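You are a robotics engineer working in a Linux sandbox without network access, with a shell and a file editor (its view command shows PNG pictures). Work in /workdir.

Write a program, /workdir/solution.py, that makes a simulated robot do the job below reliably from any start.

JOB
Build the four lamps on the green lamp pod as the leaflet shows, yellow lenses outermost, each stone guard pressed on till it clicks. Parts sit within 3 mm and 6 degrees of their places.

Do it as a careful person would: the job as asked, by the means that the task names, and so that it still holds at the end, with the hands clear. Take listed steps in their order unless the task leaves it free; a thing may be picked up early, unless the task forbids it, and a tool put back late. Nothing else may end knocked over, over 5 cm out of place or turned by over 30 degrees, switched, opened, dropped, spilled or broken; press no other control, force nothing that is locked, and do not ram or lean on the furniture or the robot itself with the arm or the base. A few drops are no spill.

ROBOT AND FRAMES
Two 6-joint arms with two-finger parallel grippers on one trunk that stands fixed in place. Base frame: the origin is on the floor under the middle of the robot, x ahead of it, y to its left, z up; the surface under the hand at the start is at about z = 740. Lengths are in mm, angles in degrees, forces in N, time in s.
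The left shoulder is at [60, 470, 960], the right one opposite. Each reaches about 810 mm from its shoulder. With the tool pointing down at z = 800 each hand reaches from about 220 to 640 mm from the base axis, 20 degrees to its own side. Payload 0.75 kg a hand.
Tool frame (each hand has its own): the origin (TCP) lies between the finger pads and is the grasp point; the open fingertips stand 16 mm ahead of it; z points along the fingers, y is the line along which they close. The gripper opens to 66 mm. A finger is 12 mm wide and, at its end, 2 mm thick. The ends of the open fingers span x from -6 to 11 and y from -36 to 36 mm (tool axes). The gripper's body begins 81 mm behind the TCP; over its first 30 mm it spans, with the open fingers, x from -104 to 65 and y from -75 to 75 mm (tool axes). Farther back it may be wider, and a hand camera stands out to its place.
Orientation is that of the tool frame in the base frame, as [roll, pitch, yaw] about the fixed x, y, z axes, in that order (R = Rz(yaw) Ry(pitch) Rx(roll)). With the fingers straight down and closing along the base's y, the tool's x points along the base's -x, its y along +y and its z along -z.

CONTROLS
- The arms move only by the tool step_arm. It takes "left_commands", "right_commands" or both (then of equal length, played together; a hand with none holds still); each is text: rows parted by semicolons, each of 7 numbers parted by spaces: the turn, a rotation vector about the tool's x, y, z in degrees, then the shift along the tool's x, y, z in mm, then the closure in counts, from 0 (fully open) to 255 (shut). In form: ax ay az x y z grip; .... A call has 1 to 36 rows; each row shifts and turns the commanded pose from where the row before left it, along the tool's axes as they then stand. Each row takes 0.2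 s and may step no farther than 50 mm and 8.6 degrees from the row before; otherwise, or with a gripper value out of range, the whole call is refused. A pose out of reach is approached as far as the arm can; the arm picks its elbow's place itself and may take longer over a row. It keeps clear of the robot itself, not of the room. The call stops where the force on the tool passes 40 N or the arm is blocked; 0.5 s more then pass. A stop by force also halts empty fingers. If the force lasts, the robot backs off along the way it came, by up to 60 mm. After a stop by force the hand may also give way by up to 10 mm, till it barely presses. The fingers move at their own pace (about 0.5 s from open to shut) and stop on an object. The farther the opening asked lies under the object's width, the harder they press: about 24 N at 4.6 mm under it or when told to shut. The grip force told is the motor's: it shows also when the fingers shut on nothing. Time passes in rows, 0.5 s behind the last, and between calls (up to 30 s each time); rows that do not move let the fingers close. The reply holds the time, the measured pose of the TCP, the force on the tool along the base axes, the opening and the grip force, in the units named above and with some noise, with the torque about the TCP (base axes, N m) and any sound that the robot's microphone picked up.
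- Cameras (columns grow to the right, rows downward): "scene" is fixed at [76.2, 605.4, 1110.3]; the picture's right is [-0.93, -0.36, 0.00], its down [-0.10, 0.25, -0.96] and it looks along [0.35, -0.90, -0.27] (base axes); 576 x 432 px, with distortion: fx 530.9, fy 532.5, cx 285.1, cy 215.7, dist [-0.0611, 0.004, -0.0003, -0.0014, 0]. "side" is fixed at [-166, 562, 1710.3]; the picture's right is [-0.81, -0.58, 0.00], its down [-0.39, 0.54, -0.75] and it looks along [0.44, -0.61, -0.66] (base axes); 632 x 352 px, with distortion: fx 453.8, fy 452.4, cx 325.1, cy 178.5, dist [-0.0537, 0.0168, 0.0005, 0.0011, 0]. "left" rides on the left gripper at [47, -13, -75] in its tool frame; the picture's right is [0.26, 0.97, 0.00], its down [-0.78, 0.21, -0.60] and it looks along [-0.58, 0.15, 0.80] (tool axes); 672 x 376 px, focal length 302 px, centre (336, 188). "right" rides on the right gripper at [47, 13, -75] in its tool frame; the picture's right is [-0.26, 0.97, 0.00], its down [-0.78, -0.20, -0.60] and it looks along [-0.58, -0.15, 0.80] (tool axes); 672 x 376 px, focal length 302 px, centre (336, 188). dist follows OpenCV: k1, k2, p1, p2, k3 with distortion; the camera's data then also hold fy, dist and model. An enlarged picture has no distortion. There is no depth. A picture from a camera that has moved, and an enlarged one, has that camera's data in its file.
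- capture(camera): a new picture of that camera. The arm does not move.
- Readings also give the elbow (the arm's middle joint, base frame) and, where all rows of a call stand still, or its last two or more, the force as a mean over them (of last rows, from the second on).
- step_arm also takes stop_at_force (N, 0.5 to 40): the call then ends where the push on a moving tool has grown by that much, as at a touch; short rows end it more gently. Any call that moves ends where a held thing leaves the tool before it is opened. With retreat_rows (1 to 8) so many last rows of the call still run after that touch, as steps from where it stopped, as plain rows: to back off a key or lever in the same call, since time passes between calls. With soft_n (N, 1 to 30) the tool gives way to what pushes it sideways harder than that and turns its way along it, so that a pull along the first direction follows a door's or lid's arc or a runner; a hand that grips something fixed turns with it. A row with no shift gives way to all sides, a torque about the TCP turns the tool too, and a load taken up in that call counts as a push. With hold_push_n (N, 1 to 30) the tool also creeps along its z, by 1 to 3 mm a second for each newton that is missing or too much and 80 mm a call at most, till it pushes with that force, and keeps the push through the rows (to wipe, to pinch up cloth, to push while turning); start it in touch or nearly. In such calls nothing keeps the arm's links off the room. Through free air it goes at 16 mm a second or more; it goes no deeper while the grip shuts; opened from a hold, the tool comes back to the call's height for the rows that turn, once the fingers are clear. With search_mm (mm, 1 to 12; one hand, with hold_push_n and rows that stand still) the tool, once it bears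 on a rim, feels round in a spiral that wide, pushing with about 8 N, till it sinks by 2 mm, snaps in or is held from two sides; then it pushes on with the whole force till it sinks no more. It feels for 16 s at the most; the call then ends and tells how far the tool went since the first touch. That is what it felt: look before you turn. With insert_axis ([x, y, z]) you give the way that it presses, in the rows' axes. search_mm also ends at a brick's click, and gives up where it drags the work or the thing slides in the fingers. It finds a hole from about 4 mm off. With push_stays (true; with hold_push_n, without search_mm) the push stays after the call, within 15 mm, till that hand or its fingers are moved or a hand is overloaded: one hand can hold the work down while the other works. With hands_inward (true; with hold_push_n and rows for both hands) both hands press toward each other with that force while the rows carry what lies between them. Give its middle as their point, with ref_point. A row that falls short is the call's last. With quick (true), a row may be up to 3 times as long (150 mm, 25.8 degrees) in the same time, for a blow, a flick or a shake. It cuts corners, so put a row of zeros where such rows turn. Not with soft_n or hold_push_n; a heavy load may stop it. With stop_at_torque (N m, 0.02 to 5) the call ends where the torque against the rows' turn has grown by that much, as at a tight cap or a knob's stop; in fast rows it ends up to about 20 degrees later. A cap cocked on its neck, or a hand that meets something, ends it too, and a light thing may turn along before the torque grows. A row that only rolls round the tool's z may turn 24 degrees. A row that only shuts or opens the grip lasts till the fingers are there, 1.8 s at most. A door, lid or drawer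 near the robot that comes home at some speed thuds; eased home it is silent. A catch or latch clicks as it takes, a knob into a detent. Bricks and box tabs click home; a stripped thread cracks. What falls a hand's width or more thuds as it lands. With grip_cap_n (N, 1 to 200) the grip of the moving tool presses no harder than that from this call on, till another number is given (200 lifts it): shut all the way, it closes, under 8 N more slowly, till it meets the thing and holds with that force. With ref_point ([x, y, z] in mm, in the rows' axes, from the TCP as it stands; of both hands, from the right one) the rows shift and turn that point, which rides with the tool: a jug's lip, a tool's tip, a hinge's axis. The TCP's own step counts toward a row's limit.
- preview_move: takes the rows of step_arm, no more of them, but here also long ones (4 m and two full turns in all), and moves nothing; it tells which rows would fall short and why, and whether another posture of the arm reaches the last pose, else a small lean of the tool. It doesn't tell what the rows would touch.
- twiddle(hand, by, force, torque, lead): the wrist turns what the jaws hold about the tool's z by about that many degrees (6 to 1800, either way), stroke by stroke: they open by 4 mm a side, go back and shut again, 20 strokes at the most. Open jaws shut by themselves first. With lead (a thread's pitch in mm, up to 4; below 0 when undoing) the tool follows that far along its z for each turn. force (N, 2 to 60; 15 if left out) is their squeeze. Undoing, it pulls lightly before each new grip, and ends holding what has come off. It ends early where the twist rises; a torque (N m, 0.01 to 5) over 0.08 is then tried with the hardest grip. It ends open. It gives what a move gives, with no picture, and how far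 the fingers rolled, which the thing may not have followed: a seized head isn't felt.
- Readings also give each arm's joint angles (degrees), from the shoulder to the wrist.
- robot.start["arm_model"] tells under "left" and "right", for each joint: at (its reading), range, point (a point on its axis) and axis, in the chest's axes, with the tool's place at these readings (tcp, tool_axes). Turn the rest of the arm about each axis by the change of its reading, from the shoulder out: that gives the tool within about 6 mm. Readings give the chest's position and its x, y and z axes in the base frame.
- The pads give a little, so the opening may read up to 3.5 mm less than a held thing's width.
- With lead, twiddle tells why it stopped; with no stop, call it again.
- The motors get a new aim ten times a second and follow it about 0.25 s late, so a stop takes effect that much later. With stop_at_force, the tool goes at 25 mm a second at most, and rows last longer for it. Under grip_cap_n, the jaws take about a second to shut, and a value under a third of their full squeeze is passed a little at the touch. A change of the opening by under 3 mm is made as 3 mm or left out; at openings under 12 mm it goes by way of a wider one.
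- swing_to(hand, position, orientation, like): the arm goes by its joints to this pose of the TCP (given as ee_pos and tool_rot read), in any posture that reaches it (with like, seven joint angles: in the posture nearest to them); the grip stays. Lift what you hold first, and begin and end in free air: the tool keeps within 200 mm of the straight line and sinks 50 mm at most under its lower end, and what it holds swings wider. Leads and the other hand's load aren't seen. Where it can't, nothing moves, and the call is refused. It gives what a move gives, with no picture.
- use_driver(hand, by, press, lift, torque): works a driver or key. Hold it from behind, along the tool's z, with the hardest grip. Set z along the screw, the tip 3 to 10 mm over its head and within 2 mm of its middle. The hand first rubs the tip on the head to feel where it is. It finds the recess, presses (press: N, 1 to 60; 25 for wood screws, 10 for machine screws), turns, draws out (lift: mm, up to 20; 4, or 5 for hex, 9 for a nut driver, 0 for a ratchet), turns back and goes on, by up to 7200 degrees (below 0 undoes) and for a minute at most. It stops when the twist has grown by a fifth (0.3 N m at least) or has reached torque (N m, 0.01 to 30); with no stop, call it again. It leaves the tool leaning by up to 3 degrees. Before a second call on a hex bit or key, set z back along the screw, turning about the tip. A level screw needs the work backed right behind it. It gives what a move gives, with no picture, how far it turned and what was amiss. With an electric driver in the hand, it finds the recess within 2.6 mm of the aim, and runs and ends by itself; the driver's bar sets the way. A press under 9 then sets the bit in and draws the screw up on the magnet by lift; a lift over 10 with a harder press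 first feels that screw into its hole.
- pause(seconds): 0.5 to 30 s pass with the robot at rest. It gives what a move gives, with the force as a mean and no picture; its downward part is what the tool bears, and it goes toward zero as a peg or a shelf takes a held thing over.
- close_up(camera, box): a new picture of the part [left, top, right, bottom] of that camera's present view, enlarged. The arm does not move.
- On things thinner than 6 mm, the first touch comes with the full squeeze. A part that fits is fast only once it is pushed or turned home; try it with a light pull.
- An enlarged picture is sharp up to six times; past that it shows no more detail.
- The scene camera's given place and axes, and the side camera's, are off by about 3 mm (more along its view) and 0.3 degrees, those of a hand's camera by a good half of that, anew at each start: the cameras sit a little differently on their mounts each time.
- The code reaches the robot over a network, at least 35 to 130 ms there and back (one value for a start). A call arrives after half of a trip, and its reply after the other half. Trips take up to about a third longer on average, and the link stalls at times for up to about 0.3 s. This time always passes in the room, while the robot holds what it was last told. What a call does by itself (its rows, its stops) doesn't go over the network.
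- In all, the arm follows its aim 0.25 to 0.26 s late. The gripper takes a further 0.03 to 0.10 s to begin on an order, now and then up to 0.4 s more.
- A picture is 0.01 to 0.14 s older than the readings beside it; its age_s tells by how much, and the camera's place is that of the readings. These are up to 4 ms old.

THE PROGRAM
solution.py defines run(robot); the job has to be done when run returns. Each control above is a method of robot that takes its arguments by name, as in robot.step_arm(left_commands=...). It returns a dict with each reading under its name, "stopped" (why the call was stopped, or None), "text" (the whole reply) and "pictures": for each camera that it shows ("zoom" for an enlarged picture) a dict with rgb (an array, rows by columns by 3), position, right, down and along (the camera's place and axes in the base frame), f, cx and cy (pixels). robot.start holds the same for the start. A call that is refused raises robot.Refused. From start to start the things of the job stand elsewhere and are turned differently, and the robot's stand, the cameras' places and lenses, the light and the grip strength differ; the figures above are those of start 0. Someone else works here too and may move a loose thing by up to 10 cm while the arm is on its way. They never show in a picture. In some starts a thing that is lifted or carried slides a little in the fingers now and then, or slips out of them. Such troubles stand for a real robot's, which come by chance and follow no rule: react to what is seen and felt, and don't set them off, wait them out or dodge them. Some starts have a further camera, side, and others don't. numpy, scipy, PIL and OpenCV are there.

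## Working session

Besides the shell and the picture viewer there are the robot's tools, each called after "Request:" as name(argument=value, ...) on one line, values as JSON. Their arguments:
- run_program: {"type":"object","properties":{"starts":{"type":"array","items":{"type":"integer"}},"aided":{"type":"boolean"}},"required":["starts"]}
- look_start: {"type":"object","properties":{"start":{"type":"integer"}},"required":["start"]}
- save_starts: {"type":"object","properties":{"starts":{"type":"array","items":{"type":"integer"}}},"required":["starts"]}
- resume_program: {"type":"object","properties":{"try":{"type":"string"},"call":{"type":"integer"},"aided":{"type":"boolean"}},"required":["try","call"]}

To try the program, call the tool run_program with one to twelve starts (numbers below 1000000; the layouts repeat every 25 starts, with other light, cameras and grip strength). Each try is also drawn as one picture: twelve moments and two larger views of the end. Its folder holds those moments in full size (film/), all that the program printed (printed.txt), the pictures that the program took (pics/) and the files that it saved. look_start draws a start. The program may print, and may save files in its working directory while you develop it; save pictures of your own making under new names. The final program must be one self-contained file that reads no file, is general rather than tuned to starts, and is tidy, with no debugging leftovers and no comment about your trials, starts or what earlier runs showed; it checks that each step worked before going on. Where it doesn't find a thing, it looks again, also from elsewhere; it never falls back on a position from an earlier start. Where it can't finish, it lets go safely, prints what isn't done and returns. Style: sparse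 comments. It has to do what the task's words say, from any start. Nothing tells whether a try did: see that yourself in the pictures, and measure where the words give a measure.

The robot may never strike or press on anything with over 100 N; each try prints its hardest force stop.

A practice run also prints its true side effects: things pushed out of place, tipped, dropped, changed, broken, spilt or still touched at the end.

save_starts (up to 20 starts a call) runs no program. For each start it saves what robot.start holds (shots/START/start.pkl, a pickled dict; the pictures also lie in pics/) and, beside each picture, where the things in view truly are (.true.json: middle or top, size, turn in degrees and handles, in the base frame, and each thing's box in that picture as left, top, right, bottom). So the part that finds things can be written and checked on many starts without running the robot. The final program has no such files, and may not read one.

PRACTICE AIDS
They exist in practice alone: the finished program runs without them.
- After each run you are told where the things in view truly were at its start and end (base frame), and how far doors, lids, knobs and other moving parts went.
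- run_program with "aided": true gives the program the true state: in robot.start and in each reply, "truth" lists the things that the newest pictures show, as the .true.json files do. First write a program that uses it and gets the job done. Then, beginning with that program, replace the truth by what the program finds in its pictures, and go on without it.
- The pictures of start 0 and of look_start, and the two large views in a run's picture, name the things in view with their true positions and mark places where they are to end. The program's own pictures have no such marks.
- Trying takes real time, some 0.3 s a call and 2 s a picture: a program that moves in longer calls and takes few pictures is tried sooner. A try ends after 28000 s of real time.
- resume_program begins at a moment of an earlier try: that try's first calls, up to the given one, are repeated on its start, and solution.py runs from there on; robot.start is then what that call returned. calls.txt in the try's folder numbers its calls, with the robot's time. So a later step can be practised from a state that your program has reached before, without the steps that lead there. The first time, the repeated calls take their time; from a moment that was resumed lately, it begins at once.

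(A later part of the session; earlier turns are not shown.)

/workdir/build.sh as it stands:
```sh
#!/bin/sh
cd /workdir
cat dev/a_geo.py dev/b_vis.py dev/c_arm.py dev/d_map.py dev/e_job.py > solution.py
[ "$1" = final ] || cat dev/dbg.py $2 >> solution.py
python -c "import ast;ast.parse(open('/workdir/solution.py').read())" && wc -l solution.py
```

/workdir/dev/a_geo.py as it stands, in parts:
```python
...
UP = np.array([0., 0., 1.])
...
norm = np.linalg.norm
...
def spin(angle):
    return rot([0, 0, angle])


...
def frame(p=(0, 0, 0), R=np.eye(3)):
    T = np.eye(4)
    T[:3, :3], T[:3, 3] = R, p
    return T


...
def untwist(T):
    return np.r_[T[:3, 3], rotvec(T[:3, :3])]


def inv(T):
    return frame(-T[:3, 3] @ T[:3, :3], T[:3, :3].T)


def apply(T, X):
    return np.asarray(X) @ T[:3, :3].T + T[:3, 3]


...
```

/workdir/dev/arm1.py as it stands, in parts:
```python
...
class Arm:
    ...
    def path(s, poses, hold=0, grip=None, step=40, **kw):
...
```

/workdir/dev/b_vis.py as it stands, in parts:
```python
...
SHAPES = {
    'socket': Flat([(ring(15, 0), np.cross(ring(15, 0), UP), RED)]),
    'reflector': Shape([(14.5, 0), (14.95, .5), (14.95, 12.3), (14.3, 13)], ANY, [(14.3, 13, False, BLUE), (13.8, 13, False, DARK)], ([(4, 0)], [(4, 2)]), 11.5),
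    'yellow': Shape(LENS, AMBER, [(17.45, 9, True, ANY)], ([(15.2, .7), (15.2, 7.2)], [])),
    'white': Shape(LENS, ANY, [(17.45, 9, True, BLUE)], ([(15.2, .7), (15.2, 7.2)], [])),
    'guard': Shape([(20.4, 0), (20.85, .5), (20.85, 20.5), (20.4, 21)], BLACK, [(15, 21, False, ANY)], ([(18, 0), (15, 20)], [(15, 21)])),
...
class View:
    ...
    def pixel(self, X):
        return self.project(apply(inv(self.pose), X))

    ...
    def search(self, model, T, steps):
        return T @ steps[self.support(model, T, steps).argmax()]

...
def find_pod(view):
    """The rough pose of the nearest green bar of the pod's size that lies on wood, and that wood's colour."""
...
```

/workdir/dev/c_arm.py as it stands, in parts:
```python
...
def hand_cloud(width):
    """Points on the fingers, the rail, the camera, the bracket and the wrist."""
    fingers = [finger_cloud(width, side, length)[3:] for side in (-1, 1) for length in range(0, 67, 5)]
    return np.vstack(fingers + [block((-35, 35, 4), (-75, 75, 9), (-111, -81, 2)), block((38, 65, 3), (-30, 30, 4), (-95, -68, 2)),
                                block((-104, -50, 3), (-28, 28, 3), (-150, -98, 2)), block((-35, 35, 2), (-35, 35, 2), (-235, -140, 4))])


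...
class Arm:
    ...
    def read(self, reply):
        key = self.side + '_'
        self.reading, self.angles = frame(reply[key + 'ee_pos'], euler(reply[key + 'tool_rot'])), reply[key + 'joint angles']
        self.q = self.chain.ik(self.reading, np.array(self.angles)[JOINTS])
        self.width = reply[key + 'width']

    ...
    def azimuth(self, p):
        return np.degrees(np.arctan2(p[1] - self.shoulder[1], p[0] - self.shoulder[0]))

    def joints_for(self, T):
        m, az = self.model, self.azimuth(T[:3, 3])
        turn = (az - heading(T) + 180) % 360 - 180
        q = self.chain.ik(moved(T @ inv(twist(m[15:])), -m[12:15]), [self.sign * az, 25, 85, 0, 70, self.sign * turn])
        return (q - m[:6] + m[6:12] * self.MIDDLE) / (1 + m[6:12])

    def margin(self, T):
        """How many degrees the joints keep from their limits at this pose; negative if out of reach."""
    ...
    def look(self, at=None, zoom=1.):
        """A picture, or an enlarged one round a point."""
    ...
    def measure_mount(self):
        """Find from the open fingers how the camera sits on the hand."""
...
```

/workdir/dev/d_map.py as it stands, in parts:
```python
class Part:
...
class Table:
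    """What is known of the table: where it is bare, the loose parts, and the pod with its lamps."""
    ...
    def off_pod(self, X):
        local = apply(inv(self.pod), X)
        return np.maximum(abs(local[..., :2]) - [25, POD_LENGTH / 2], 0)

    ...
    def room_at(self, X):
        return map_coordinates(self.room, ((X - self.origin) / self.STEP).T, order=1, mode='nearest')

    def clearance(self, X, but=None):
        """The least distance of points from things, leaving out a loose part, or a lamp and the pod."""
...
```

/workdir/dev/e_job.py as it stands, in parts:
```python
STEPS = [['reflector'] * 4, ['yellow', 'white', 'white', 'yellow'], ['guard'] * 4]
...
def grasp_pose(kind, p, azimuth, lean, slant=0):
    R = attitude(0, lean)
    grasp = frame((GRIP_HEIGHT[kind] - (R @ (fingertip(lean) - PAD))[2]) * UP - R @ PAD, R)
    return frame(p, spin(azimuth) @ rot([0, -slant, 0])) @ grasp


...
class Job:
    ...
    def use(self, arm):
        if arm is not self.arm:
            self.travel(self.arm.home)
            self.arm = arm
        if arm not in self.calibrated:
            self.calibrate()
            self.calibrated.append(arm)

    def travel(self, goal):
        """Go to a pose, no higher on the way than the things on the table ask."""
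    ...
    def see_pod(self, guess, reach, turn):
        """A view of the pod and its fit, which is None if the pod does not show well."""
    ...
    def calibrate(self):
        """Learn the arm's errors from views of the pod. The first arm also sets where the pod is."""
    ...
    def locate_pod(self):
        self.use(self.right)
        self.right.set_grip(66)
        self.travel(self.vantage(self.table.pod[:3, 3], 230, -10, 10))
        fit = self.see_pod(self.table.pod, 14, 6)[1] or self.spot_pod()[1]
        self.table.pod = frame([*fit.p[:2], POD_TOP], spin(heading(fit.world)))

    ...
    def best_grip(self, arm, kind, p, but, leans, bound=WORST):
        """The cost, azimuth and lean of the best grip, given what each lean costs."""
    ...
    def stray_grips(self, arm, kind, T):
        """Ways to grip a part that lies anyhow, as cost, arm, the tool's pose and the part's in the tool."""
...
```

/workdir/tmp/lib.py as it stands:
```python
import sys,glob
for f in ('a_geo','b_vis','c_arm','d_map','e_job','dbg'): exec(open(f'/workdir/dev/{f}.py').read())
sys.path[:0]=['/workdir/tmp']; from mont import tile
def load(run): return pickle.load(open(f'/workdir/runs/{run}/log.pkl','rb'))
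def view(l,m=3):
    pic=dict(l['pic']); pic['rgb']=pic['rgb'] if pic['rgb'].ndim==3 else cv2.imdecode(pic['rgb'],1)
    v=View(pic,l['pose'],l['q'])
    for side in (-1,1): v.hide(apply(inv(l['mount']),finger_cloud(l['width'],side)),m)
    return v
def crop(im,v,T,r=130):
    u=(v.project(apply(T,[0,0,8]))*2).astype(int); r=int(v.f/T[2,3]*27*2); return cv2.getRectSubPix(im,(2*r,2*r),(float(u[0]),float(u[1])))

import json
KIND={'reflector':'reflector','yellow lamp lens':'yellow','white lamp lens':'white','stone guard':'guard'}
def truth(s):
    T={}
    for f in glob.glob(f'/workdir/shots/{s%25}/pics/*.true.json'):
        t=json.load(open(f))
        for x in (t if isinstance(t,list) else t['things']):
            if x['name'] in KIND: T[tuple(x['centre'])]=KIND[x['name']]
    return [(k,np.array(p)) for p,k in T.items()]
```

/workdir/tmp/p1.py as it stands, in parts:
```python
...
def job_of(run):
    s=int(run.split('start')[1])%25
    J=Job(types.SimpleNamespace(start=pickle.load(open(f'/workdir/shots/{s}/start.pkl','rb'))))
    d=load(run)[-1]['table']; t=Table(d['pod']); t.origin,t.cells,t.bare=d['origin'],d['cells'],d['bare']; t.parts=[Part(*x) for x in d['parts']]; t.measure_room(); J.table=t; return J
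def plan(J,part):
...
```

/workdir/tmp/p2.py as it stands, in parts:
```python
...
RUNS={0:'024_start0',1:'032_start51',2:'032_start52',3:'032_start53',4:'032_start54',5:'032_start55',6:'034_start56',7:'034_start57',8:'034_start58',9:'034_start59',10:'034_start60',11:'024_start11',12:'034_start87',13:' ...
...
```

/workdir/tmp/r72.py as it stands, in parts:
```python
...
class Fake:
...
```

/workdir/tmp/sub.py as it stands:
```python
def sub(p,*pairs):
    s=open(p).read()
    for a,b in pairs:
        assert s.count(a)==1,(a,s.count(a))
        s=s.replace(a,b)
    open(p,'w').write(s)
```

```bash
cd /workdir && cat > tmp/r72b.py <<'E'
exec(open('/workdir/tmp/r72.py').read().split("for names in")[0])
names=['259_left','260_left','261_zoom','263_zoom','265_zoom','267_zoom','269_zoom','272_zoom']
for x,y,yaw in ((571,-158,0),(571,-150,0),(571,-158,3),(571,-158,-3),(578,-150,2),(564,-150,-2),(571,-165,0)):
    R=Fake(names); J=Job(R); A=J.arm=J.left; A.q=np.array([45,20,70,0,70,0.]); A.width=65.9
    pod=frame([x,y,760],spin(yaw)); J.table=Table(pod); J.table.tops=['reflector','white','white','yellow']
    A.measure_mount(); guess,wood=find_pod(A.look()); view,fit=J.see_pod(guess,18,4); A.calibrate(view,fit,pod,False); out=[A.model[:6].copy()]
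    for _ in range(2):
        view,fit=J.see_pod(pod,18,0); out.append(view.pixel(pod[:3,3])); out.append(fit and untwist(inv(pod)@fit.world))
        if fit: A.calibrate(view,fit,pod,False)
    print(x,y,yaw,*out)
E
python tmp/r72b.py; cat runs/041_start72/printed.txt; grep -E "calibrated|PUT yellow 0" runs/031_start47/log.txt
```

```text
571 -158 0 [ 0.3  1.4 -2.7 -0.7  0.7  3.2] [308.4 155.3] [-4.3  4.3 -1.5 -0.2 -0.1  0.3] [304.2 149.9] [ 0.3  0.2  0.3 -0.2 -0.4 -0.1]
571 -150 0 [-0.3  0.1 -1.3 -0.6  0.5  2.7] [306.8 143.8] [-0.1  3.8  2.   0.  -0.1  0.3] [305.1 150.1] [ 0.1 -0.1  0.2  0.  -0.3  0.1]
571 -158 3 [ 0.7  0.9 -0.9 -0.6 -1.3  4.6] [325.1 158.4] [-6.4 -4.4 -4.7 -1.2 -0.1 -2.4] [306.7 150.5] [-0.7 -0.6  0.3 -0.4 -0.3 -2.9]
571 -158 -3 [-2.4  0.9 -2.1 -0.1  0.4 -2.5] [256.  129.7] [17.8 23.6 -0.6  1.5 -0.9  0.7] [300.  148.8] [ 2.   1.8  0.2  0.  -0.6  2.5]
578 -150 2 [ 0.8  1.4 -2.7 -1.   0.9  5.7] [329.8 166.3] [-14.   -3.7  -1.4  -0.8   0.3   0.1] [307.2 150.6] [-0.9 -0.7  0.3 -0.3 -0.3 -1.2]
564 -150 -2 [-1.3 -0.9  0.  -0.3  0.3 -0.4] [281.  123.1] [13.4 12.4  5.   1.  -0.6  0.5] [304.1 149.8] [ 0.5  0.1  0.1  0.3 -0.2  1.5]
571 -165 0 [ 0.8  2.4 -4.  -0.8  1.   3.7] [309.3 165.4] [-8.   5.1 -4.6 -0.3  0.   0.3] [303.4 149.6] [ 0.7  0.6  0.4 -0.4 -0.6 -0.4]
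Upset: the reflector is not where it was
Upset: the pod did not show from enough sides
All four lamps are built, and each stone guard has clicked.
 calibrated right [-0.  -0.1  0.6 -3.   0.1 -0. ] 7 [ 565.6 -171.9  760.     0.     0.    -0.6]
PUT yellow 0 call 194 pod [ 567.4 -169.3    0.6] t 301
 calibrated left [ 1.3  1.1 -0.8 -0.8 -1.6  3.6] 6 [ 567.4 -169.3  760.     0.     0.     0.6]
```

```bash
cd /workdir && ls runs/041_start69/pics | grep png | head -75 | tr '\n' ' ' | sed 's/.png//g'; python - <<'E'
import json,glob
for f in sorted(glob.glob('/workdir/runs/041_start69/pics/*.json')):
    if 'true' in f: continue
    d=json.load(open(f)); p=d.get('position'); n=int(f.split('/')[-1][:3])
    if 38<n<190: print(n, [round(x) for x in p], round(d['f']), end='; ')
E
```

```text
000_left 000_right 000_scene 000_side 006_right 007_right 008_zoom 011_zoom 013_zoom 016_zoom 018_zoom 021_zoom 023_zoom 026_right 028_right 031_right 033_right 036_right 038_right 041_right 044_zoom 046_zoom 057_zoom 076_zoom 079_zoom 081_zoom 091_zoom 094_right 096_right 099_right 101_right 104_right 106_right 108_right 111_zoom 113_zoom 116_zoom 118_zoom 121_zoom 123_zoom 126_zoom 128_zoom 139_zoom 152_zoom 154_zoom 156_zoom 167_zoom 179_zoom 183_left 184_left 185_zoom 187_zoom 189_zoom 191_zoom 193_zoom 196_zoom 198_zoom 215_zoom 217_zoom 226_zoom 243_zoom 245_zoom 247_zoom 249_zoom 258_zoom 267_zoom 270_zoom 272_zoom 280_zoom 291_zoom 293_zoom 295_zoom 305_zoom 315_zoom 317_zoom 41 [210, -214, 1135] 302; 44 [498, -109, 862] 603; 46 [314, -113, 861] 542; 57 [495, -116, 850] 452; 76 [493, -114, 892] 603; 79 [510, -150, 877] 603; 81 [401, -239, 881] 542; 91 [467, -179, 965] 404; 94 [228, -227, 1143] 302; 96 [225, -331, 1143] 302; 99 [308, -118, 1135] 302; 101 [208, -7, 1124] 302; 104 [296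, -374, 1128] 302; 106 [317, -209, 1061] 302; 108 [388, -131, 1124] 302; 111 [283, -201, 989] 302; 113 [334, -395, 990] 302; 116 [402, -260, 1035] 302; 118 [337, -224, 893] 596; 121 [369, -338, 892] 590; 123 [410, -260, 919] 590; 126 [495, -158, 864] 603; 128 [288, 34, 863] 542; 139 [493, -165, 853] 452; 152 [492, -163, 895] 603; 154 [513, -195, 879] 603; 156 [403, -310, 884] 542; 167 [510, -200, 868] 452; 179 [490, -211, 895] 603; 183 [249, 157, 1119] 302; 184 [249, 157, 1119] 302; 185 [249, 157, 1119] 947; 187 [297, -38, 1079] 722; 189 [375, 10, 1073] 709; 
```

```bash
cd /workdir && python - <<'E'
import cv2,numpy as np
P='runs/041_start69/pics/'
n=['081_zoom','091_zoom','094_right','118_zoom','121_zoom','156_zoom']
ims=[cv2.putText(cv2.resize(cv2.imread(P+x+'.png'),(448,250)),x,(5,15),0,.5,(0,0,255),1) for x in n]
cv2.imwrite('tmp/a.png',np.vstack([np.hstack(ims[i:i+3]) for i in range(0,6,3)]))
E
sed -n 78,90p runs/041_start69/calls.txt | tr '\n' ';'
```

```text
78 141.2 s step_arm;79 141.2 s capture;80 144.4 s step_arm;81 144.4 s capture;82 149.2 s step_arm;83 149.2 s capture;84 152.8 s step_arm;85 152.9 s capture;86 156.0 s step_arm;87 156.1 s capture;88 160.8 s step_arm;89 160.9 s close_up;90 167.1 s step_arm;
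```

View /workdir/tmp/a.png

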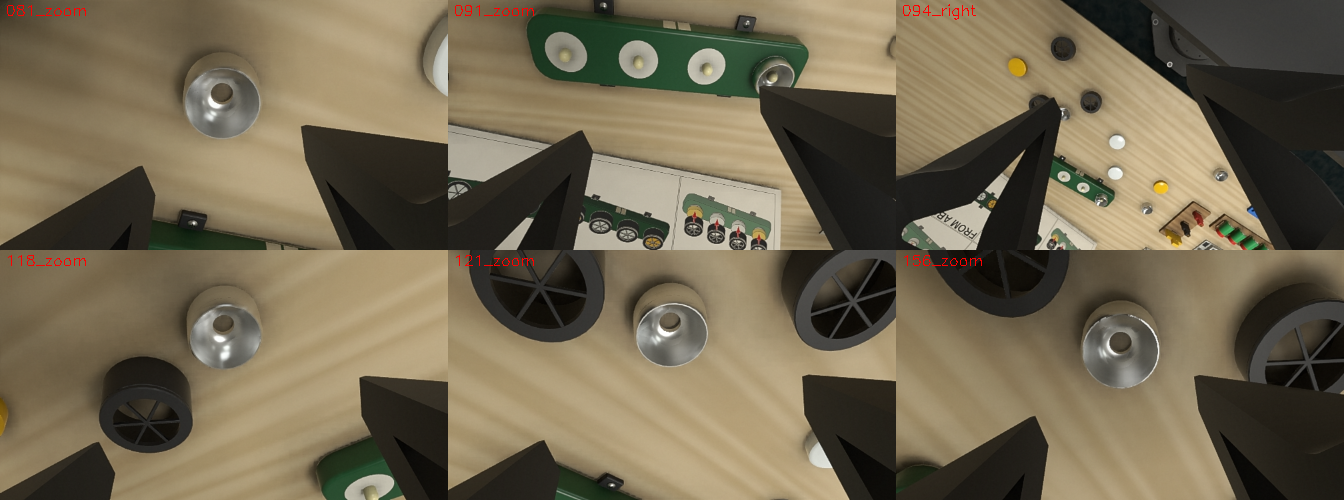

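```bash
cd /workdir && python - <<'E'
import sys; sys.path.insert(0,'tmp')
from sub import sub
sub('dev/e_job.py',
("""        if arm is not self.arm:
            self.travel(self.arm.home)
""","""        if arm is not self.arm:
            # The second arm is calibrated on the pod, which may have slid by now.
            if self.calibrated and arm not in self.calibrated:
                self.locate_pod()
            self.travel(self.arm.home)
"""))
E
./build.sh; cat > tmp/ver.py <<'E'
# python tmp/ver.py < text of the 'at the end' lines
import sys,re,numpy as np
E
```

```text
1670 solution.py
```

Request:
run_program(starts=[97,137,1081,2083,3084,4085,5095,6107])

```text
start 97: the program ran to its end; ended at 851 s after 457 calls; force stops 0; side effects: none; picture: runs/043_start97/film.png
truly, at the start (base frame, mm): reflector middle [458.0, -67.0, 746.0], turned -31.0 degrees; yellow lamp lens middle [581.0, -319.0, 746.0], turned 119.0 degrees; reflector middle [477.0, -188.0, 746.0], turned 42.0 degrees; white lamp lens middle [303.0, -28.0, 746.0], turned 177.0 degrees; reflector middle [369.0, -121.0, 746.0], turned -80.0 degrees; white lamp lens middle [391.0, -241.0, 746.0], turned 124.0 degrees; reflector middle [327.0, -262.0, 746.0], turned -128.0 degrees; yellow lamp lens middle [536.0, 50.0, 746.0], turned 132.0 degrees; stone guard middle [469.0, -358.0, 750.0], turned 128.0 degrees; stone guard middle [462.0, -277.0, 750.0], turned 144.0 degrees; stone guard middle [521.0, -462.0, 750.0], turned -145.0 degrees; stone guard middle [390.0, -368.0, 750.0], turned 59.0 degrees; red terminal middle [467.0, 145.0, 767.0], turned -90.0 degrees; black terminal middle [513.0, 145.0, 767.0], turned -90.0 degrees; terminal board middle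 [512.0, 145.0, 746.0], turned -90.0 degrees; cell link middle [559.0, 145.0, 766.0], turned -90.0 degrees
truly, at the end (base frame, mm): reflector middle [574.0, -226.0, 766.0], turned -53.0 degrees; yellow lamp lens middle [574.0, -65.0, 772.0], turned 137.0 degrees; reflector middle [574.0, -64.0, 766.0], turned 46.0 degrees; white lamp lens middle [575.0, -119.0, 772.0], turned 147.0 degrees; reflector middle [574.0, -119.0, 766.0], turned -95.0 degrees; white lamp lens middle [574.0, -173.0, 772.0], turned 73.0 degrees; reflector middle [574.0, -173.0, 766.0], turned -136.0 degrees; yellow lamp lens middle [574.0, -226.0, 772.0], turned 62.0 degrees; stone guard middle [574.0, -118.0, 771.0], turned 149.0 degrees; stone guard middle [574.0, -64.0, 771.0], turned 151.0 degrees; stone guard middle [574.0, -172.0, 771.0], turned -92.0 degrees; stone guard middle [574.0, -226.0, 771.0], turned 90.0 degrees; cell strap middle [375.0, 340.0, 749.0], turned -90.0 degrees; green cell middle [455.0, 407.0, 759.0], turned -90.0 degrees; green cell middle [455.0, 361.0, 759.0], turned -90.0 degrees; cell board middle [455.0, 340.0, 746.0], turned -90.0 degrees
Upset: the grip on the white lens missed
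All four lamps are built, and each stone guard has clicked.

start 137: the program ran to its end; ended at 818 s after 430 calls; force stops 0; side effects: none; picture: runs/043_start137/film.png
truly, at the start (base frame, mm): reflector middle [434.0, 77.0, 746.0], turned -42.0 degrees; yellow lamp lens middle [650.0, -336.0, 746.0], turned -93.0 degrees; reflector middle [468.0, -116.0, 746.0], turned 29.0 degrees; white lamp lens middle [577.0, -239.0, 746.0], turned -38.0 degrees; reflector middle [473.0, -249.0, 746.0], turned 37.0 degrees; white lamp lens middle [467.0, -59.0, 746.0], turned -4.0 degrees; reflector middle [520.0, -178.0, 746.0], turned 51.0 degrees; yellow lamp lens middle [604.0, 41.0, 746.0], turned 4.0 degrees; stone guard middle [583.0, -87.0, 750.0], turned 153.0 degrees; stone guard middle [397.0, -221.0, 750.0], turned -100.0 degrees; stone guard middle [469.0, -365.0, 750.0], turned -58.0 degrees; stone guard middle [561.0, -351.0, 750.0], turned 143.0 degrees; red terminal middle [567.0, 145.0, 767.0], turned -90.0 degrees
truly, at the end (base frame, mm): reflector middle [666.0, -71.0, 766.0], turned -94.0 degrees; yellow lamp lens middle [666.0, -71.0, 772.0], turned -71.0 degrees; reflector middle [668.0, -179.0, 766.0], turned 14.0 degrees; white lamp lens middle [668.0, -179.0, 772.0], turned -33.0 degrees; reflector middle [669.0, -232.0, 766.0], turned 29.0 degrees; white lamp lens middle [667.0, -125.0, 772.0], turned -24.0 degrees; reflector middle [666.0, -125.0, 766.0], turned 1.0 degrees; yellow lamp lens middle [669.0, -232.0, 772.0], turned -51.0 degrees; stone guard middle [666.0, -70.0, 771.0], turned 152.0 degrees; stone guard middle [669.0, -232.0, 771.0], turned -89.0 degrees; stone guard middle [668.0, -178.0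, 771.0], turned -30.0 degrees; stone guard middle [667.0, -124.0, 771.0], turned 151.0 degrees; cell strap middle [475.0, 340.0, 749.0], turned -90.0 degrees; green cell middle [555.0, 453.0, 759.0], turned -90.0 degrees; green cell middle [555.0, 407.0, 759.0], turned -90.0 degrees; green cell middle [555.0, 361.0, 759.0], turned -90.0 degrees
All four lamps are built, and each stone guard has clicked.

start 1081: the program ran to its end; ended at 728 s after 289 calls; force stops 0; side effects: none; picture: runs/043_start1081/film.png
truly, at the start (base frame, mm): reflector middle [491.0, 31.0, 746.0], turned 36.0 degrees; yellow lamp lens middle [564.0, -13.0, 746.0], turned 163.0 degrees; reflector middle [460.0, -135.0, 746.0], turned -94.0 degrees; white lamp lens middle [423.0, 53.0, 746.0], turned 94.0 degrees; reflector middle [324.0, -239.0, 746.0], turned -87.0 degrees; white lamp lens middle [376.0, -156.0, 746.0], turned 26.0 degrees; reflector middle [351.0, -3.0, 746.0], turned -17.0 degrees; yellow lamp lens middle [441.0, -67.0, 746.0], turned -31.0 degrees; stone guard middle [421.0, -424.0, 750.0], turned 137.0 degrees; stone guard middle [308.0, -123.0, 750.0], turned 38.0 degrees; stone guard middle [432.0, -284.0, 750.0], turned -97.0 degrees; stone guard middle [554.0, -343.0, 750.0], turned -134.0 degrees; lamp pod middle [565.0, -160.0, 755.0], turned -90.0 degrees; red terminal middle [467.0, 145.0, 767.0], turned -90.0 degrees; green cell middle [455.0, 227.0, 759.0], turned -90.0 degrees; black terminal middle [513.0, 145.0, 767.0], turned -90.0 degrees
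truly, at the end (base frame, mm): reflector middle [569.0, -236.0, 766.0], turned 10.0 degrees; yellow lamp lens middle [634.0, -18.0, 746.0], turned 158.0 degrees; reflector middle [570.0, -128.0, 766.0], turned -101.0 degrees; white lamp lens middle [570.0, -182.0, 772.0], turned 64.0 degrees; reflector middle [570.0, -182.0, 766.0], turned -100.0 degrees; white lamp lens middle [570.0, -128.0, 772.0], turned 15.0 degrees; reflector middle [570.0, -74.0, 766.0], turned -36.0 degrees; yellow lamp lens middle [570.0, -74.0, 772.0], turned -39.0 degrees; stone guard middle [421.0, -424.0, 750.0], turned 137.0 degrees; stone guard middle [308.0, -123.0, 750.0], turned 38.0 degrees; stone guard middle [432.0, -284.0, 750.0], turned -97.0 degrees; stone guard middle [554.0, -343.0, 750.0], turned -134.0 degrees; cell strap middle [375.0, 340.0, 749.0], turned -90.0 degrees; green cell middle [455.0, 453.0, 759.0], turned -90.0 degrees; green cell middle [455.0, 407.0, 759.0], turned -90.0 degrees; cell link middle [457.0, 535.0, 766.0], turned -90.0 degrees
Upset: the yellow lens is not where it was
Upset: the stray yellow lens is out of reach
Upset: the stray yellow lens is out of reach
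Upset: the stray yellow lens is out of reach
Upset: the stray yellow lens is out of reach
Upset: the stray yellow lens is out of reach
Upset: the stray yellow lens is out of reach
Upset: the stray yellow lens is out of reach
Not done: the yellow lens on lamp 1 from the right; the stone guard on lamp 4 from the right; the stone guard on lamp 3 from the right; the stone guard on lamp 2 from the right; the stone guard on lamp 1 from the right.

start 2083: the program ran to its end; ended at 668 s after 381 calls; force stops 0; side effects: none; picture: runs/043_start2083/film.png
truly, at the start (base frame, mm): reflector middle [311.0, -192.0, 746.0], turned -172.0 degrees; yellow lamp lens middle [359.0, 83.0, 746.0], turned -29.0 degrees; reflector middle [350.0, -26.0, 746.0], turned 48.0 degrees; white lamp lens middle [424.0, -87.0, 746.0], turned -152.0 degrees; reflector middle [339.0, -90.0, 746.0], turned 74.0 degrees; white lamp lens middle [487.0, -73.0, 746.0], turned -8.0 degrees; reflector middle [451.0, 5.0, 746.0], turned -130.0 degrees; yellow lamp lens middle [392.0, -178.0, 746.0], turned -52.0 degrees; stone guard middle [317.0, -314.0, 750.0], turned 144.0 degrees; stone guard middle [486.0, -188.0, 750.0], turned 96.0 degrees; stone guard middle [401.0, -463.0, 750.0], turned 158.0 degrees; stone guard middle [467.0, -305.0, 750.0], turned -174.0 degrees; red terminal middle [467.0, 145.0, 767.0], turned -90.0 degrees; black terminal middle [513.0, 145.0, 767.0], turned -90.0 degrees; terminal board middle [512.0, 145.0, 746.0], turned -90.0 degrees; green cell middle [455.0, 227.0, 759.0], turned -90.0 degrees
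truly, at the end (base frame, mm): reflector middle [573.0, -179.0, 766.0], turned 168.0 degrees; yellow lamp lens middle [573.0, -233.0, 772.0], turned -63.0 degrees; reflector middle [573.0, -125.0, 766.0], turned 22.0 degrees; white lamp lens middle [573.0, -179.0, 772.0], turned -169.0 degrees; reflector middle [573.0, -71.0, 766.0], turned 57.0 degrees; white lamp lens middle [573.0, -125.0, 772.0], turned -19.0 degrees; reflector middle [573.0, -233.0, 766.0], turned -155.0 degrees; yellow lamp lens middle [573.0, -71.0, 772.0], turned -61.0 degrees; stone guard middle [573.0, -233.0, 771.0], turned 148.0 degrees; stone guard middle [573.0, -71.0, 771.0], turned 92.0 degrees; stone guard middle [573.0, -179.0, 771.0], turned -151.0 degrees; stone guard middle [573.0, -125.0, 771.0], turned -151.0 degrees; cell strap middle [375.0, 340.0, 749.0], turned -90.0 degrees; green cell middle [455.0, 453.0, 759.0], turned -90.0 degrees; green cell middle [455.0, 407.0, 759.0], turned -90.0 degrees; cell link middle [457.0, 535.0, 766.0], turned -90.0 degrees
All four lamps are built, and each stone guard has clicked.

start 3084: the program ran to its end; ended at 792 s after 438 calls; force stops 0; side effects: none; picture: runs/043_start3084/film.png
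truly, at the start (base frame, mm): reflector middle [384.0, 66.0, 746.0], turned -23.0 degrees; yellow lamp lens middle [285.0, -36.0, 746.0], turned -113.0 degrees; reflector middle [417.0, -66.0, 746.0], turned 174.0 degrees; white lamp lens middle [480.0, -6.0, 746.0], turned 110.0 degrees; reflector middle [501.0, 58.0, 746.0], turned 7.0 degrees; white lamp lens middle [272.0, -169.0, 746.0], turned -169.0 degrees; reflector middle [377.0, 5.0, 746.0], turned -77.0 degrees; yellow lamp lens middle [400.0, -225.0, 746.0], turned -87.0 degrees; stone guard middle [513.0, -337.0, 750.0], turned 132.0 degrees; stone guard middle [425.0, -288.0, 750.0], turned -169.0 degrees; stone guard middle [365.0, -453.0, 750.0], turned -1.0 degrees; stone guard middle [363.0, -384.0, 750.0], turned 122.0 degrees; red terminal middle [417.0, 145.0, 767.0], turned -90.0 degrees; lamp pod middle [515.0, -160.0, 755.0], turned -90.0 degrees; black terminal middle [463.0, 145.0, 767.0], turned -90.0 degrees; terminal board middle [462.0, 145.0, 746.0], turned -90.0 degrees
truly, at the end (base frame, mm): reflector middle [522.0, -175.0, 766.0], turned -46.0 degrees; yellow lamp lens middle [520.0, -67.0, 772.0], turned -147.0 degrees; reflector middle [520.0, -67.0, 766.0], turned 168.0 degrees; white lamp lens middle [522.0, -176.0, 772.0], turned 82.0 degrees; reflector middle [522.0, -228.0, 766.0], turned -47.0 degrees; white lamp lens middle [521.0, -121.0, 772.0], turned 173.0 degrees; reflector middle [521.0, -121.0, 766.0], turned -96.0 degrees; yellow lamp lens middle [523.0, -229.0, 772.0], turned -95.0 degrees; stone guard middle [520.0, -67.0, 771.0], turned 151.0 degrees; stone guard middle [523.0, -229.0, 771.0], turned -149.0 degrees; stone guard middle [521.0, -121.0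, 771.0], turned 31.0 degrees; stone guard middle [522.0, -175.0, 771.0], turned 149.0 degrees; cell board middle [405.0, 340.0, 746.0], turned -90.0 degrees; green cell middle [405.0, 315.0, 759.0], turned -90.0 degrees; green cell middle [405.0, 269.0, 759.0], turned -90.0 degrees; green cell middle [405.0, 227.0, 759.0], turned -90.0 degrees
Upset: the reflector is not where it was
All four lamps are built, and each stone guard has clicked.

start 4085: the program ran to its end; ended at 683 s after 407 calls; force stops 0; side effects: none; picture: runs/043_start4085/film.png
truly, at the start (base frame, mm): reflector middle [254.0, -85.0, 746.0], turned -88.0 degrees; yellow lamp lens middle [423.0, -262.0, 746.0], turned -149.0 degrees; reflector middle [327.0, -48.0, 746.0], turned 7.0 degrees; white lamp lens middle [509.0, -376.0, 746.0], turned -9.0 degrees; reflector middle [277.0, 52.0, 746.0], turned 124.0 degrees; white lamp lens middle [434.0, -130.0, 746.0], turned -25.0 degrees; reflector middle [384.0, 41.0, 746.0], turned 164.0 degrees; yellow lamp lens middle [363.0, -148.0, 746.0], turned -104.0 degrees; stone guard middle [449.0, 0.0, 750.0], turned -179.0 degrees; stone guard middle [298.0, -166.0, 750.0], turned 73.0 degrees; stone guard middle [468.0, -486.0, 750.0], turned 33.0 degrees; stone guard middle [401.0, -338.0, 750.0], turned 101.0 degrees; red terminal middle [417.0, 145.0, 767.0], turned -90.0 degrees; black terminal middle [463.0, 145.0, 767.0], turned -90.0 degrees; terminal board middle [462.0, 145.0, 746.0], turned -90.0 degrees; cell link middle [509.0, 145.0, 766.0], turned -90.0 degrees
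truly, at the end (base frame, mm): reflector middle [523.0, -224.0, 766.0], turned -120.0 degrees; yellow lamp lens middle [513.0, -63.0, 772.0], turned -123.0 degrees; reflector middle [516.0, -116.0, 766.0], turned -5.0 degrees; white lamp lens middle [516.0, -116.0, 772.0], turned 26.0 degrees; reflector middle [520.0, -170.0, 766.0], turned 96.0 degrees; white lamp lens middle [520.0, -170.0, 772.0], turned -28.0 degrees; reflector middle [513.0, -62.0, 766.0], turned 152.0 degrees; yellow lamp lens middle [524.0, -223.0, 772.0], turned -111.0 degrees; stone guard middle [523.0, -224.0, 771.0], turned 153.0 degrees; stone guard middle [513.0, -62.0, 771.0], turned 33.0 degrees; stone guard middle [516.0, -116.0, 771.0], turned 93.0 degrees; stone guard middle [520.0, -170.0, 771.0], turned 93.0 degrees; green cell middle [405.0, 407.0, 759.0], turned -90.0 degrees; cell strap middle [325.0, 340.0, 749.0], turned -90.0 degrees; green cell middle [405.0, 361.0, 759.0], turned -90.0 degrees; cell board middle [405.0, 340.0, 746.0], turned -90.0 degrees
All four lamps are built, and each stone guard has clicked.

start 5095: the program ran to its end; ended at 752 s after 423 calls; force stops 0; side effects: none; picture: runs/043_start5095/film.png
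truly, at the start (base frame, mm): reflector middle [456.0, 79.0, 746.0], turned -12.0 degrees; yellow lamp lens middle [462.0, -278.0, 746.0], turned 103.0 degrees; reflector middle [547.0, 45.0, 746.0], turned -140.0 degrees; white lamp lens middle [462.0, -200.0, 746.0], turned -118.0 degrees; reflector middle [333.0, -150.0, 746.0], turned 161.0 degrees; white lamp lens middle [355.0, -241.0, 746.0], turned 112.0 degrees; reflector middle [479.0, -99.0, 746.0], turned -180.0 degrees; yellow lamp lens middle [412.0, -126.0, 746.0], turned 45.0 degrees; stone guard middle [412.0, -9.0, 750.0], turned 41.0 degrees; stone guard middle [551.0, -323.0, 750.0], turned -10.0 degrees; stone guard middle [462.0, -396.0, 750.0], turned 105.0 degrees; stone guard middle [353.0, -384.0, 750.0], turned 101.0 degrees; lamp pod middle [565.0, -160.0, 755.0], turned -90.0 degrees; red terminal middle [467.0, 145.0, 767.0], turned -90.0 degrees; black terminal middle [513.0, 145.0, 767.0], turned -90.0 degrees; green cell middle [455.0, 227.0, 759.0], turned -90.0 degrees
truly, at the end (base frame, mm): reflector middle [571.0, -179.0, 766.0], turned -36.0 degrees; yellow lamp lens middle [573.0, -71.0, 772.0], turned 114.0 degrees; reflector middle [571.0, -233.0, 766.0], turned 170.0 degrees; white lamp lens middle [572.0, -125.0, 772.0], turned -120.0 degrees; reflector middle [572.0, -125.0, 766.0], turned 145.0 degrees; white lamp lens middle [571.0, -179.0, 772.0], turned 108.0 degrees; reflector middle [572.0, -71.0, 766.0], turned 175.0 degrees; yellow lamp lens middle [571.0, -233.0, 772.0], turned 25.0 degrees; stone guard middle [572.0, -71.0, 771.0], turned 29.0 degrees; stone guard middle [571.0, -179.0, 771.0], turned 29.0 degrees; stone guard middle [572.0, -125.0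, 771.0], turned 149.0 degrees; stone guard middle [570.0, -233.0, 771.0], turned 89.0 degrees; cell strap middle [375.0, 340.0, 749.0], turned -90.0 degrees; green cell middle [455.0, 453.0, 759.0], turned -90.0 degrees; green cell middle [455.0, 407.0, 759.0], turned -90.0 degrees; cell link middle [457.0, 535.0, 766.0], turned -90.0 degrees
All four lamps are built, and each stone guard has clicked.

start 6107: the program ran to its end; ended at 927 s after 485 calls; force stops 0; side effects: none; picture: runs/043_start6107/film.png
truly, at the start (base frame, mm): reflector middle [467.0, 64.0, 746.0], turned 76.0 degrees; yellow lamp lens middle [601.0, 65.0, 746.0], turned 61.0 degrees; reflector middle [371.0, 15.0, 746.0], turned -152.0 degrees; white lamp lens middle [325.0, -76.0, 746.0], turned 23.0 degrees; reflector middle [377.0, 131.0, 746.0], turned 20.0 degrees; white lamp lens middle [565.0, -352.0, 746.0], turned 148.0 degrees; reflector middle [460.0, -42.0, 746.0], turned -148.0 degrees; yellow lamp lens middle [388.0, -181.0, 746.0], turned -126.0 degrees; stone guard middle [435.0, -429.0, 750.0], turned 49.0 degrees; stone guard middle [474.0, -211.0, 750.0], turned 161.0 degrees; stone guard middle [531.0, -3.0, 750.0], turned -162.0 degrees; stone guard middle [426.0, -280.0, 750.0], turned 83.0 degrees; red terminal middle [467.0, 145.0, 767.0], turned -90.0 degrees; black terminal middle [513.0, 145.0, 767.0], turned -90.0 degrees; green cell middle [455.0, 227.0, 759.0], turned -90.0 degrees; terminal board middle [512.0, 145.0, 746.0], turned -90.0 degrees
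truly, at the end (base frame, mm): reflector middle [575.0, -177.0, 766.0], turned 56.0 degrees; yellow lamp lens middle [576.0, -231.0, 772.0], turned -32.0 degrees; reflector middle [573.0, -123.0, 766.0], turned -173.0 degrees; white lamp lens middle [575.0, -177.0, 772.0], turned 12.0 degrees; reflector middle [575.0, -231.0, 766.0], turned -23.0 degrees; white lamp lens middle [573.0, -123.0, 772.0], turned 173.0 degrees; reflector middle [572.0, -69.0, 766.0], turned -155.0 degrees; yellow lamp lens middle [572.0, -69.0, 772.0], turned -134.0 degrees; stone guard middle [573.0, -123.0, 771.0], turned 90.0 degrees; stone guard middle [574.0, -177.0, 771.0], turned 151.0 degrees; stone guard middle [576.0, -231.0, 771.0], turned 151.0 degrees; stone guard middle [572.0, -69.0, 771.0], turned 92.0 degrees; cell strap middle [375.0, 340.0, 749.0], turned -90.0 degrees; green cell middle [455.0, 453.0, 759.0], turned -90.0 degrees; green cell middle [455.0, 407.0, 759.0], turned -90.0 degrees; cell link middle [457.0, 535.0, 766.0], turned -90.0 degrees
Upset: the white lens is not where it was
All four lamps are built, and each stone guard has clicked.
```

```bash
cd /workdir && grep -E "survey|hunted|UPSET|calibrated|PUT yellow 0|pick " runs/043_start1081/log.txt | cut -c1-170 | sed -n '1,2p;10,22p'; cat > tmp/p4.py <<'E'
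exec(open('/workdir/tmp/p1.py').read().split("if __name__")[0])
J=job_of('043_start1081'); t=J.table; t.tops=['reflector','white','white','yellow']; print(t.pod[:3,3])
A=J.right
for kind in ('yellow','guard'):
  for lean in (20,28,36,40,44,48,52,56,60):
    best=None
    for r in range(620,820,2):
        p=np.r_[A.shoulder[:2]+r*np.array([np.cos(.6),np.sin(.6)]),740]; T=grasp_pose(kind,p,A.azimuth(p),lean)
        if A.margin(T)>.5: best=r,A.joints_for(T)
    print(kind,lean,best,'lowest',(apply(T,hand_cloud(49))[hand_cloud(49)[:,2]<-20][:,2].min()-740).round())
E
python tmp/p4.py
```

```text
 calibrated right [-0.  -0.1  0.6  4.4 -1.2 -1.8] 7 [ 557.1 -144.8  760.     0.     0.     1.6]
 survey g(419,-411) r(339,8) r(476,41) w(408,64) y(552,2) g(552,-328) r(450,-122) y(432,-54) g(427,-273) w(369,-145) r(317,-230) g(299,-114)
   #28 pick reflector [478.5  44.4 737.5] tilt 0.4 cov 0.82 1.00
  pick right yellow [432.2 -54.3 738.3] turn 0 lean 8
   #33 pick yellow [431.3 -55.8 739.4] tilt 0.2 cov 0.99 1.00
  pick right white [ 369.4 -145.1  738.3] turn 0 lean 4
   #37 pick white [ 368.6 -146.1  740.8] tilt 0.1 cov 0.99 1.00
  pick right white [408.9  64.5 738.3] turn 0 lean 20
   #41 pick white [409.6  64.  738. ] tilt 0.2 cov 0.94 1.00
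PUT yellow 0 call 196 pod [ 560.6 -140.3    3.1] t 290
UPSET there is no place to look from call 213
 calibrated left [-0.6 -0.3  0.8  0.  -0.3 -1.9] 6 [ 561.9 -139.7  760.     0.     0.     1.1]
  pick left yellow [552.7   2.4 738.9] turn 0 lean 36
   #53 pick yellow [552.6 -15.9 745.2] tilt 0.0 cov 0.01 0.82
UPSET the yellow lens is not where it was call 215
[ 557.4 -144.1  760. ]
yellow 20 (664, array([34.4, 69.2, 33.2,  0. , 57.7, -0.1])) lowest 36.0
yellow 28 (688, array([34.4, 69. , 35.7,  0. , 47.3, -0.1])) lowest 33.0
yellow 36 (710, array([34.4, 69.4, 37.8,  0. , 36.8, -0.1])) lowest 29.0
yellow 40 (718, array([34.4, 69.1, 40.2,  0. , 30.7, -0.1])) lowest 27.0
yellow 44 (726, array([34.4, 69.3, 41.9,  0. , 24.9, -0.1])) lowest 22.0
yellow 48 (732, array([34.4, 69.2, 44.1,  0. , 18.7, -0.1])) lowest 15.0
yellow 52 None lowest 8.0
yellow 56 None lowest 1.0
yellow 60 None lowest -6.0
guard 20 (664, array([34.4, 68.5, 33.3,  0. , 58.3, -0.1])) lowest 43.0
guard 28 (690, array([34.4, 69.2, 34.1,  0. , 48.8, -0.1])) lowest 39.0
guard 36 (712, array([34.4, 69.4, 36.5,  0. , 38.1, -0.1])) lowest 35.0
guard 40 (720, array([34.4, 69. , 39.1,  0. , 31.9, -0.1])) lowest 33.0
guard 44 (728, array([34.4, 69.1, 40.9,  0. , 26.1, -0.1])) lowest 29.0
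guard 48 (734, array([34.4, 69. , 43.3,  0. , 19.8, -0.1])) lowest 22.0
guard 52 (740, array([34.4, 69.3, 44.8,  0. , 13.9, -0.1])) lowest 15.0
guard 56 None lowest 8.0
guard 60 None lowest 1.0
```

View /workdir/runs/043_start1081/film.png

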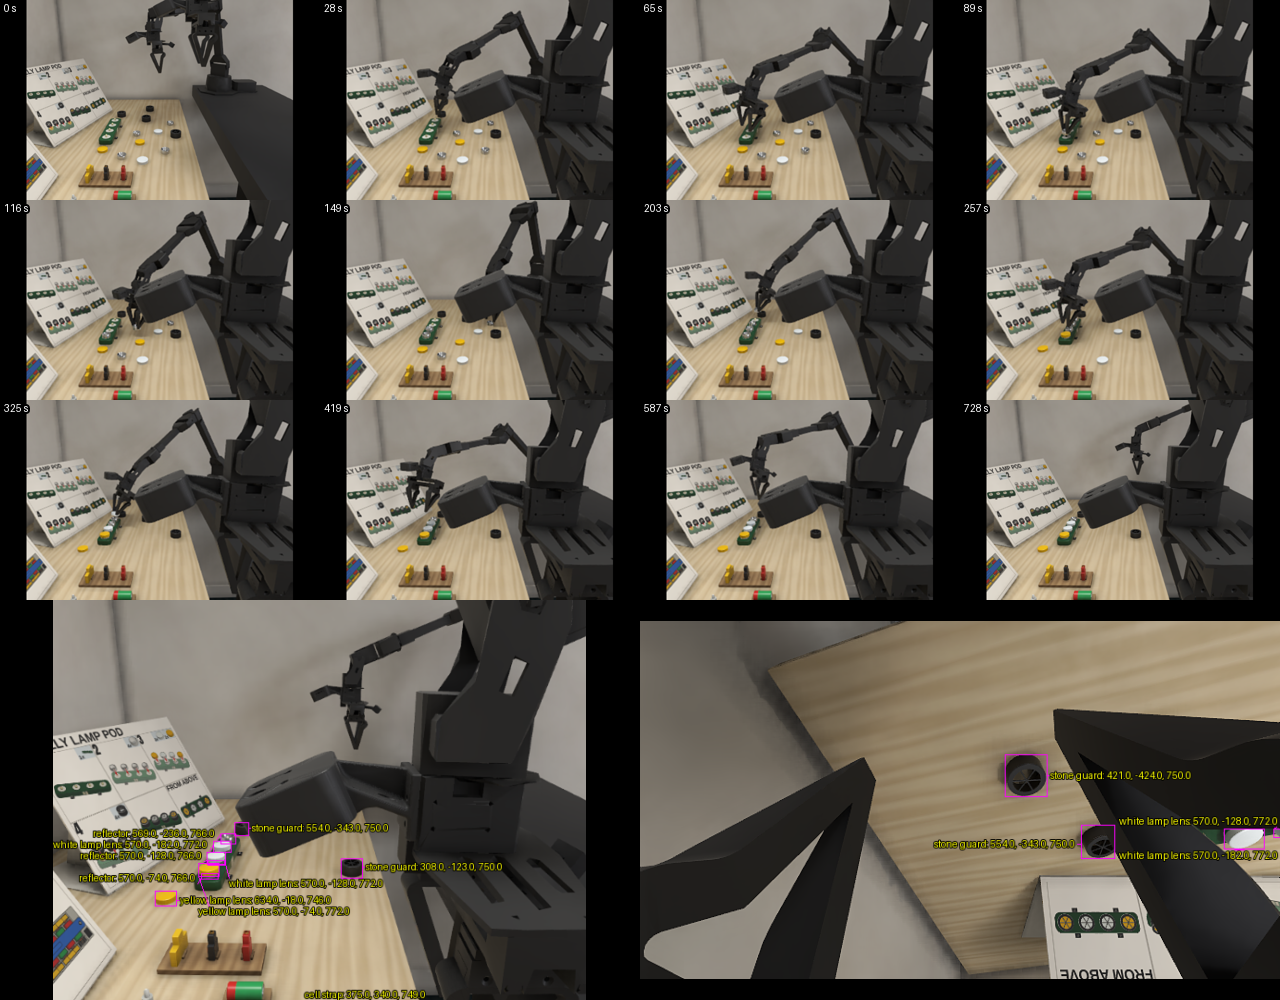

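```bash
cd /workdir && cat > tmp/mc.py <<'E'
exec(open('/workdir/tmp/p2.py').read().split("import os")[0])
import os
RUNS.update({0:'040_start50',2:'032_start52',6:'043_start1081',7:'040_start82',11:'040_start61',12:'040_start112',13:'040_start63',14:'040_start64',16:'040_start66',18:'040_start68',22:'043_start97'})
STAGE={'reflector':0,'yellow':1,'white':1,'guard':2}
def setup(s):
    J=job_of(RUNS[s]); t=J.table; tr=truth(s)
    L=open('/workdir/runs/%s/log.txt'%RUNS[s]).read(); import re
    m=re.search(r' survey (.*)',L).group(1); ps=[(k,np.array([float(x),float(y),740])) for k,x,y in re.findall(r'(\w)\((-?\d+),(-?\d+)\)',m)]
    N={'r':'reflector','y':'yellow','w':'white','g':'guard'}
    return J,[(N[k],p) for k,p in ps]
def cases(s,n=8):
    J,ps=setup(s); t=J.table; rng=np.random.default_rng(s); out=[]
    for i,(kind,p) in enumerate(ps):
        got=0
        for _ in range(200):
            a=rng.uniform(0,2*np.pi); q=p+rng.uniform(50,100)*np.array([np.cos(a),np.sin(a),0]); r=SHAPES[kind].radius
            others=[(k,x) for j,(k,x) in enumerate(ps) if j!=i and STAGE[k]>STAGE[kind]]
            if q[0]<175+r or norm(t.off_pod(q))<r+5 or any(norm(x-q)<r+26 for k,x in others) or t.room_at((q+5*UP)[None])[0]<r+5: continue
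            out.append((kind,q,others)); got+=1
            if got==n: break
    return J,out
def stage(J,kind,q,others):
    t=J.table; t.tops=list(STEPS[STAGE[kind]]); t.tops[0]=['socket','reflector','yellow'][STAGE[kind]]
    part=Part(kind,q); t.parts=[Part(*o) for o in others]+[part]; return part
def one(s):
    J,cs=cases(s); res=[]
    for kind,q,others in cs:
        part=stage(J,kind,q,others); r=min(norm(q[:2]-A.shoulder[:2]) for A in (J.right,J.left))
        easy=r<640 and q[0]>260 and J.table.clearance((q+5*UP)[None],part)>45
        res.append((s,kind,q,r,'easy' if easy else plan(J,part)))
    return res
if __name__=='__main__':
    from multiprocessing import Pool
    with Pool(2) as p: R=sum(p.map(one,range(25),1),[])
    pickle.dump(R,open('/workdir/tmp/mc.pkl','wb'))
    import collections; print(len(R),collections.Counter(r[4].split()[0]+(' relay' if 'relay' in r[4] else '') for r in R))
    for r in R:
        if r[4]=='NONE': print('%d %s (%.0f,%.0f) r%.0f'%(r[0],r[1][0],*r[2][:2],r[3]),end='; ')
E
OMP_NUM_THREADS=1 timeout 575 python tmp/mc.py
```

```text
(no output)
```

```bash
cd /workdir && cat > tmp/mc0.py <<'E'
exec(open('/workdir/tmp/mc.py').read().split("if __name__")[0])
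J,cs=cases(6); print(len(cs))
import time
for kind,q,others in cs[:30]:
    t0=time.time(); part=stage(J,kind,q,others); r=min(norm(q[:2]-A.shoulder[:2]) for A in (J.right,J.left))
    easy=r<640 and q[0]>260 and J.table.clearance((q+5*UP)[None],part)>45
    if not easy: print(kind,q,round(r),plan(J,part),'%.1f'%(time.time()-t0),flush=True)
E
OMP_NUM_THREADS=1 timeout 200 python tmp/mc0.py
```

```text
96
reflector [381.1 -50.  740. ] 529 direct 0.9 0.0
reflector [368.2  77.  740. ] 499 direct 4.1 relay left lean 8 turn 0 4.5
reflector [343.6 -68.9 740. ] 491 direct 0.2 0.0
reflector [256.9  54.5 740. ] 460 direct 2.0 0.1
reflector [401.7  -3.8 740. ] 578 direct 0.2 0.0
reflector [487.3 -29.9 740. ] 613 direct 0.6 0.3
reflector [560.6  43.8 740. ] 657 direct - relay left lean 28 turn 0 16.6
reflector [506.4 -52.9 740. ] 611 direct 2.3 0.1
reflector [512.6  91.8 740. ] 590 direct 9.7 relay left lean 8 turn -44 8.7
reflector [505.6  -4.8 740. ] 644 direct 1.5 1.0
reflector [465.  112.7 740. ] 540 direct - relay left lean -12 turn -44 27.5
```

```bash
cd /workdir && python - <<'E'
s=open('tmp/mc.py').read()
s=s.replace("def one(s):","""def quick(J,part):
    if J.best_grip(J.right,part.kind,part.p,part,{l:0 for l in (8,20,-12,32)})[1] is not None: return 'direct'
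    J.table.parts.remove(part)
    for arm in (J.right,J.left):
        if norm(part.p[:2]-arm.shoulder[:2])<745 and next(J.stray_grips(arm,part.kind,frame(part.p)),None): return 'rescue'
    return 'NONE'
def one(s):""").replace("else plan(J,part)","else quick(J,part)")
open('tmp/mc.py','w').write(s)
E
OMP_NUM_THREADS=1 timeout 575 python tmp/mc.py
```

```text
2392 Counter({'easy': 1600, 'direct': 654, 'rescue': 126, 'NONE': 12})
7 y (655,100) r700; 7 y (669,64) r731; 7 y (681,97) r724; 11 r (636,50) r713; 11 r (638,103) r685; 12 y (671,-17) r761; 12 y (648,95) r698; 12 y (594,97) r651; 19 r (533,104) r599; 22 y (636,61) r707; 22 y (607,61) r683; 22 y (602,70) r674; 
```

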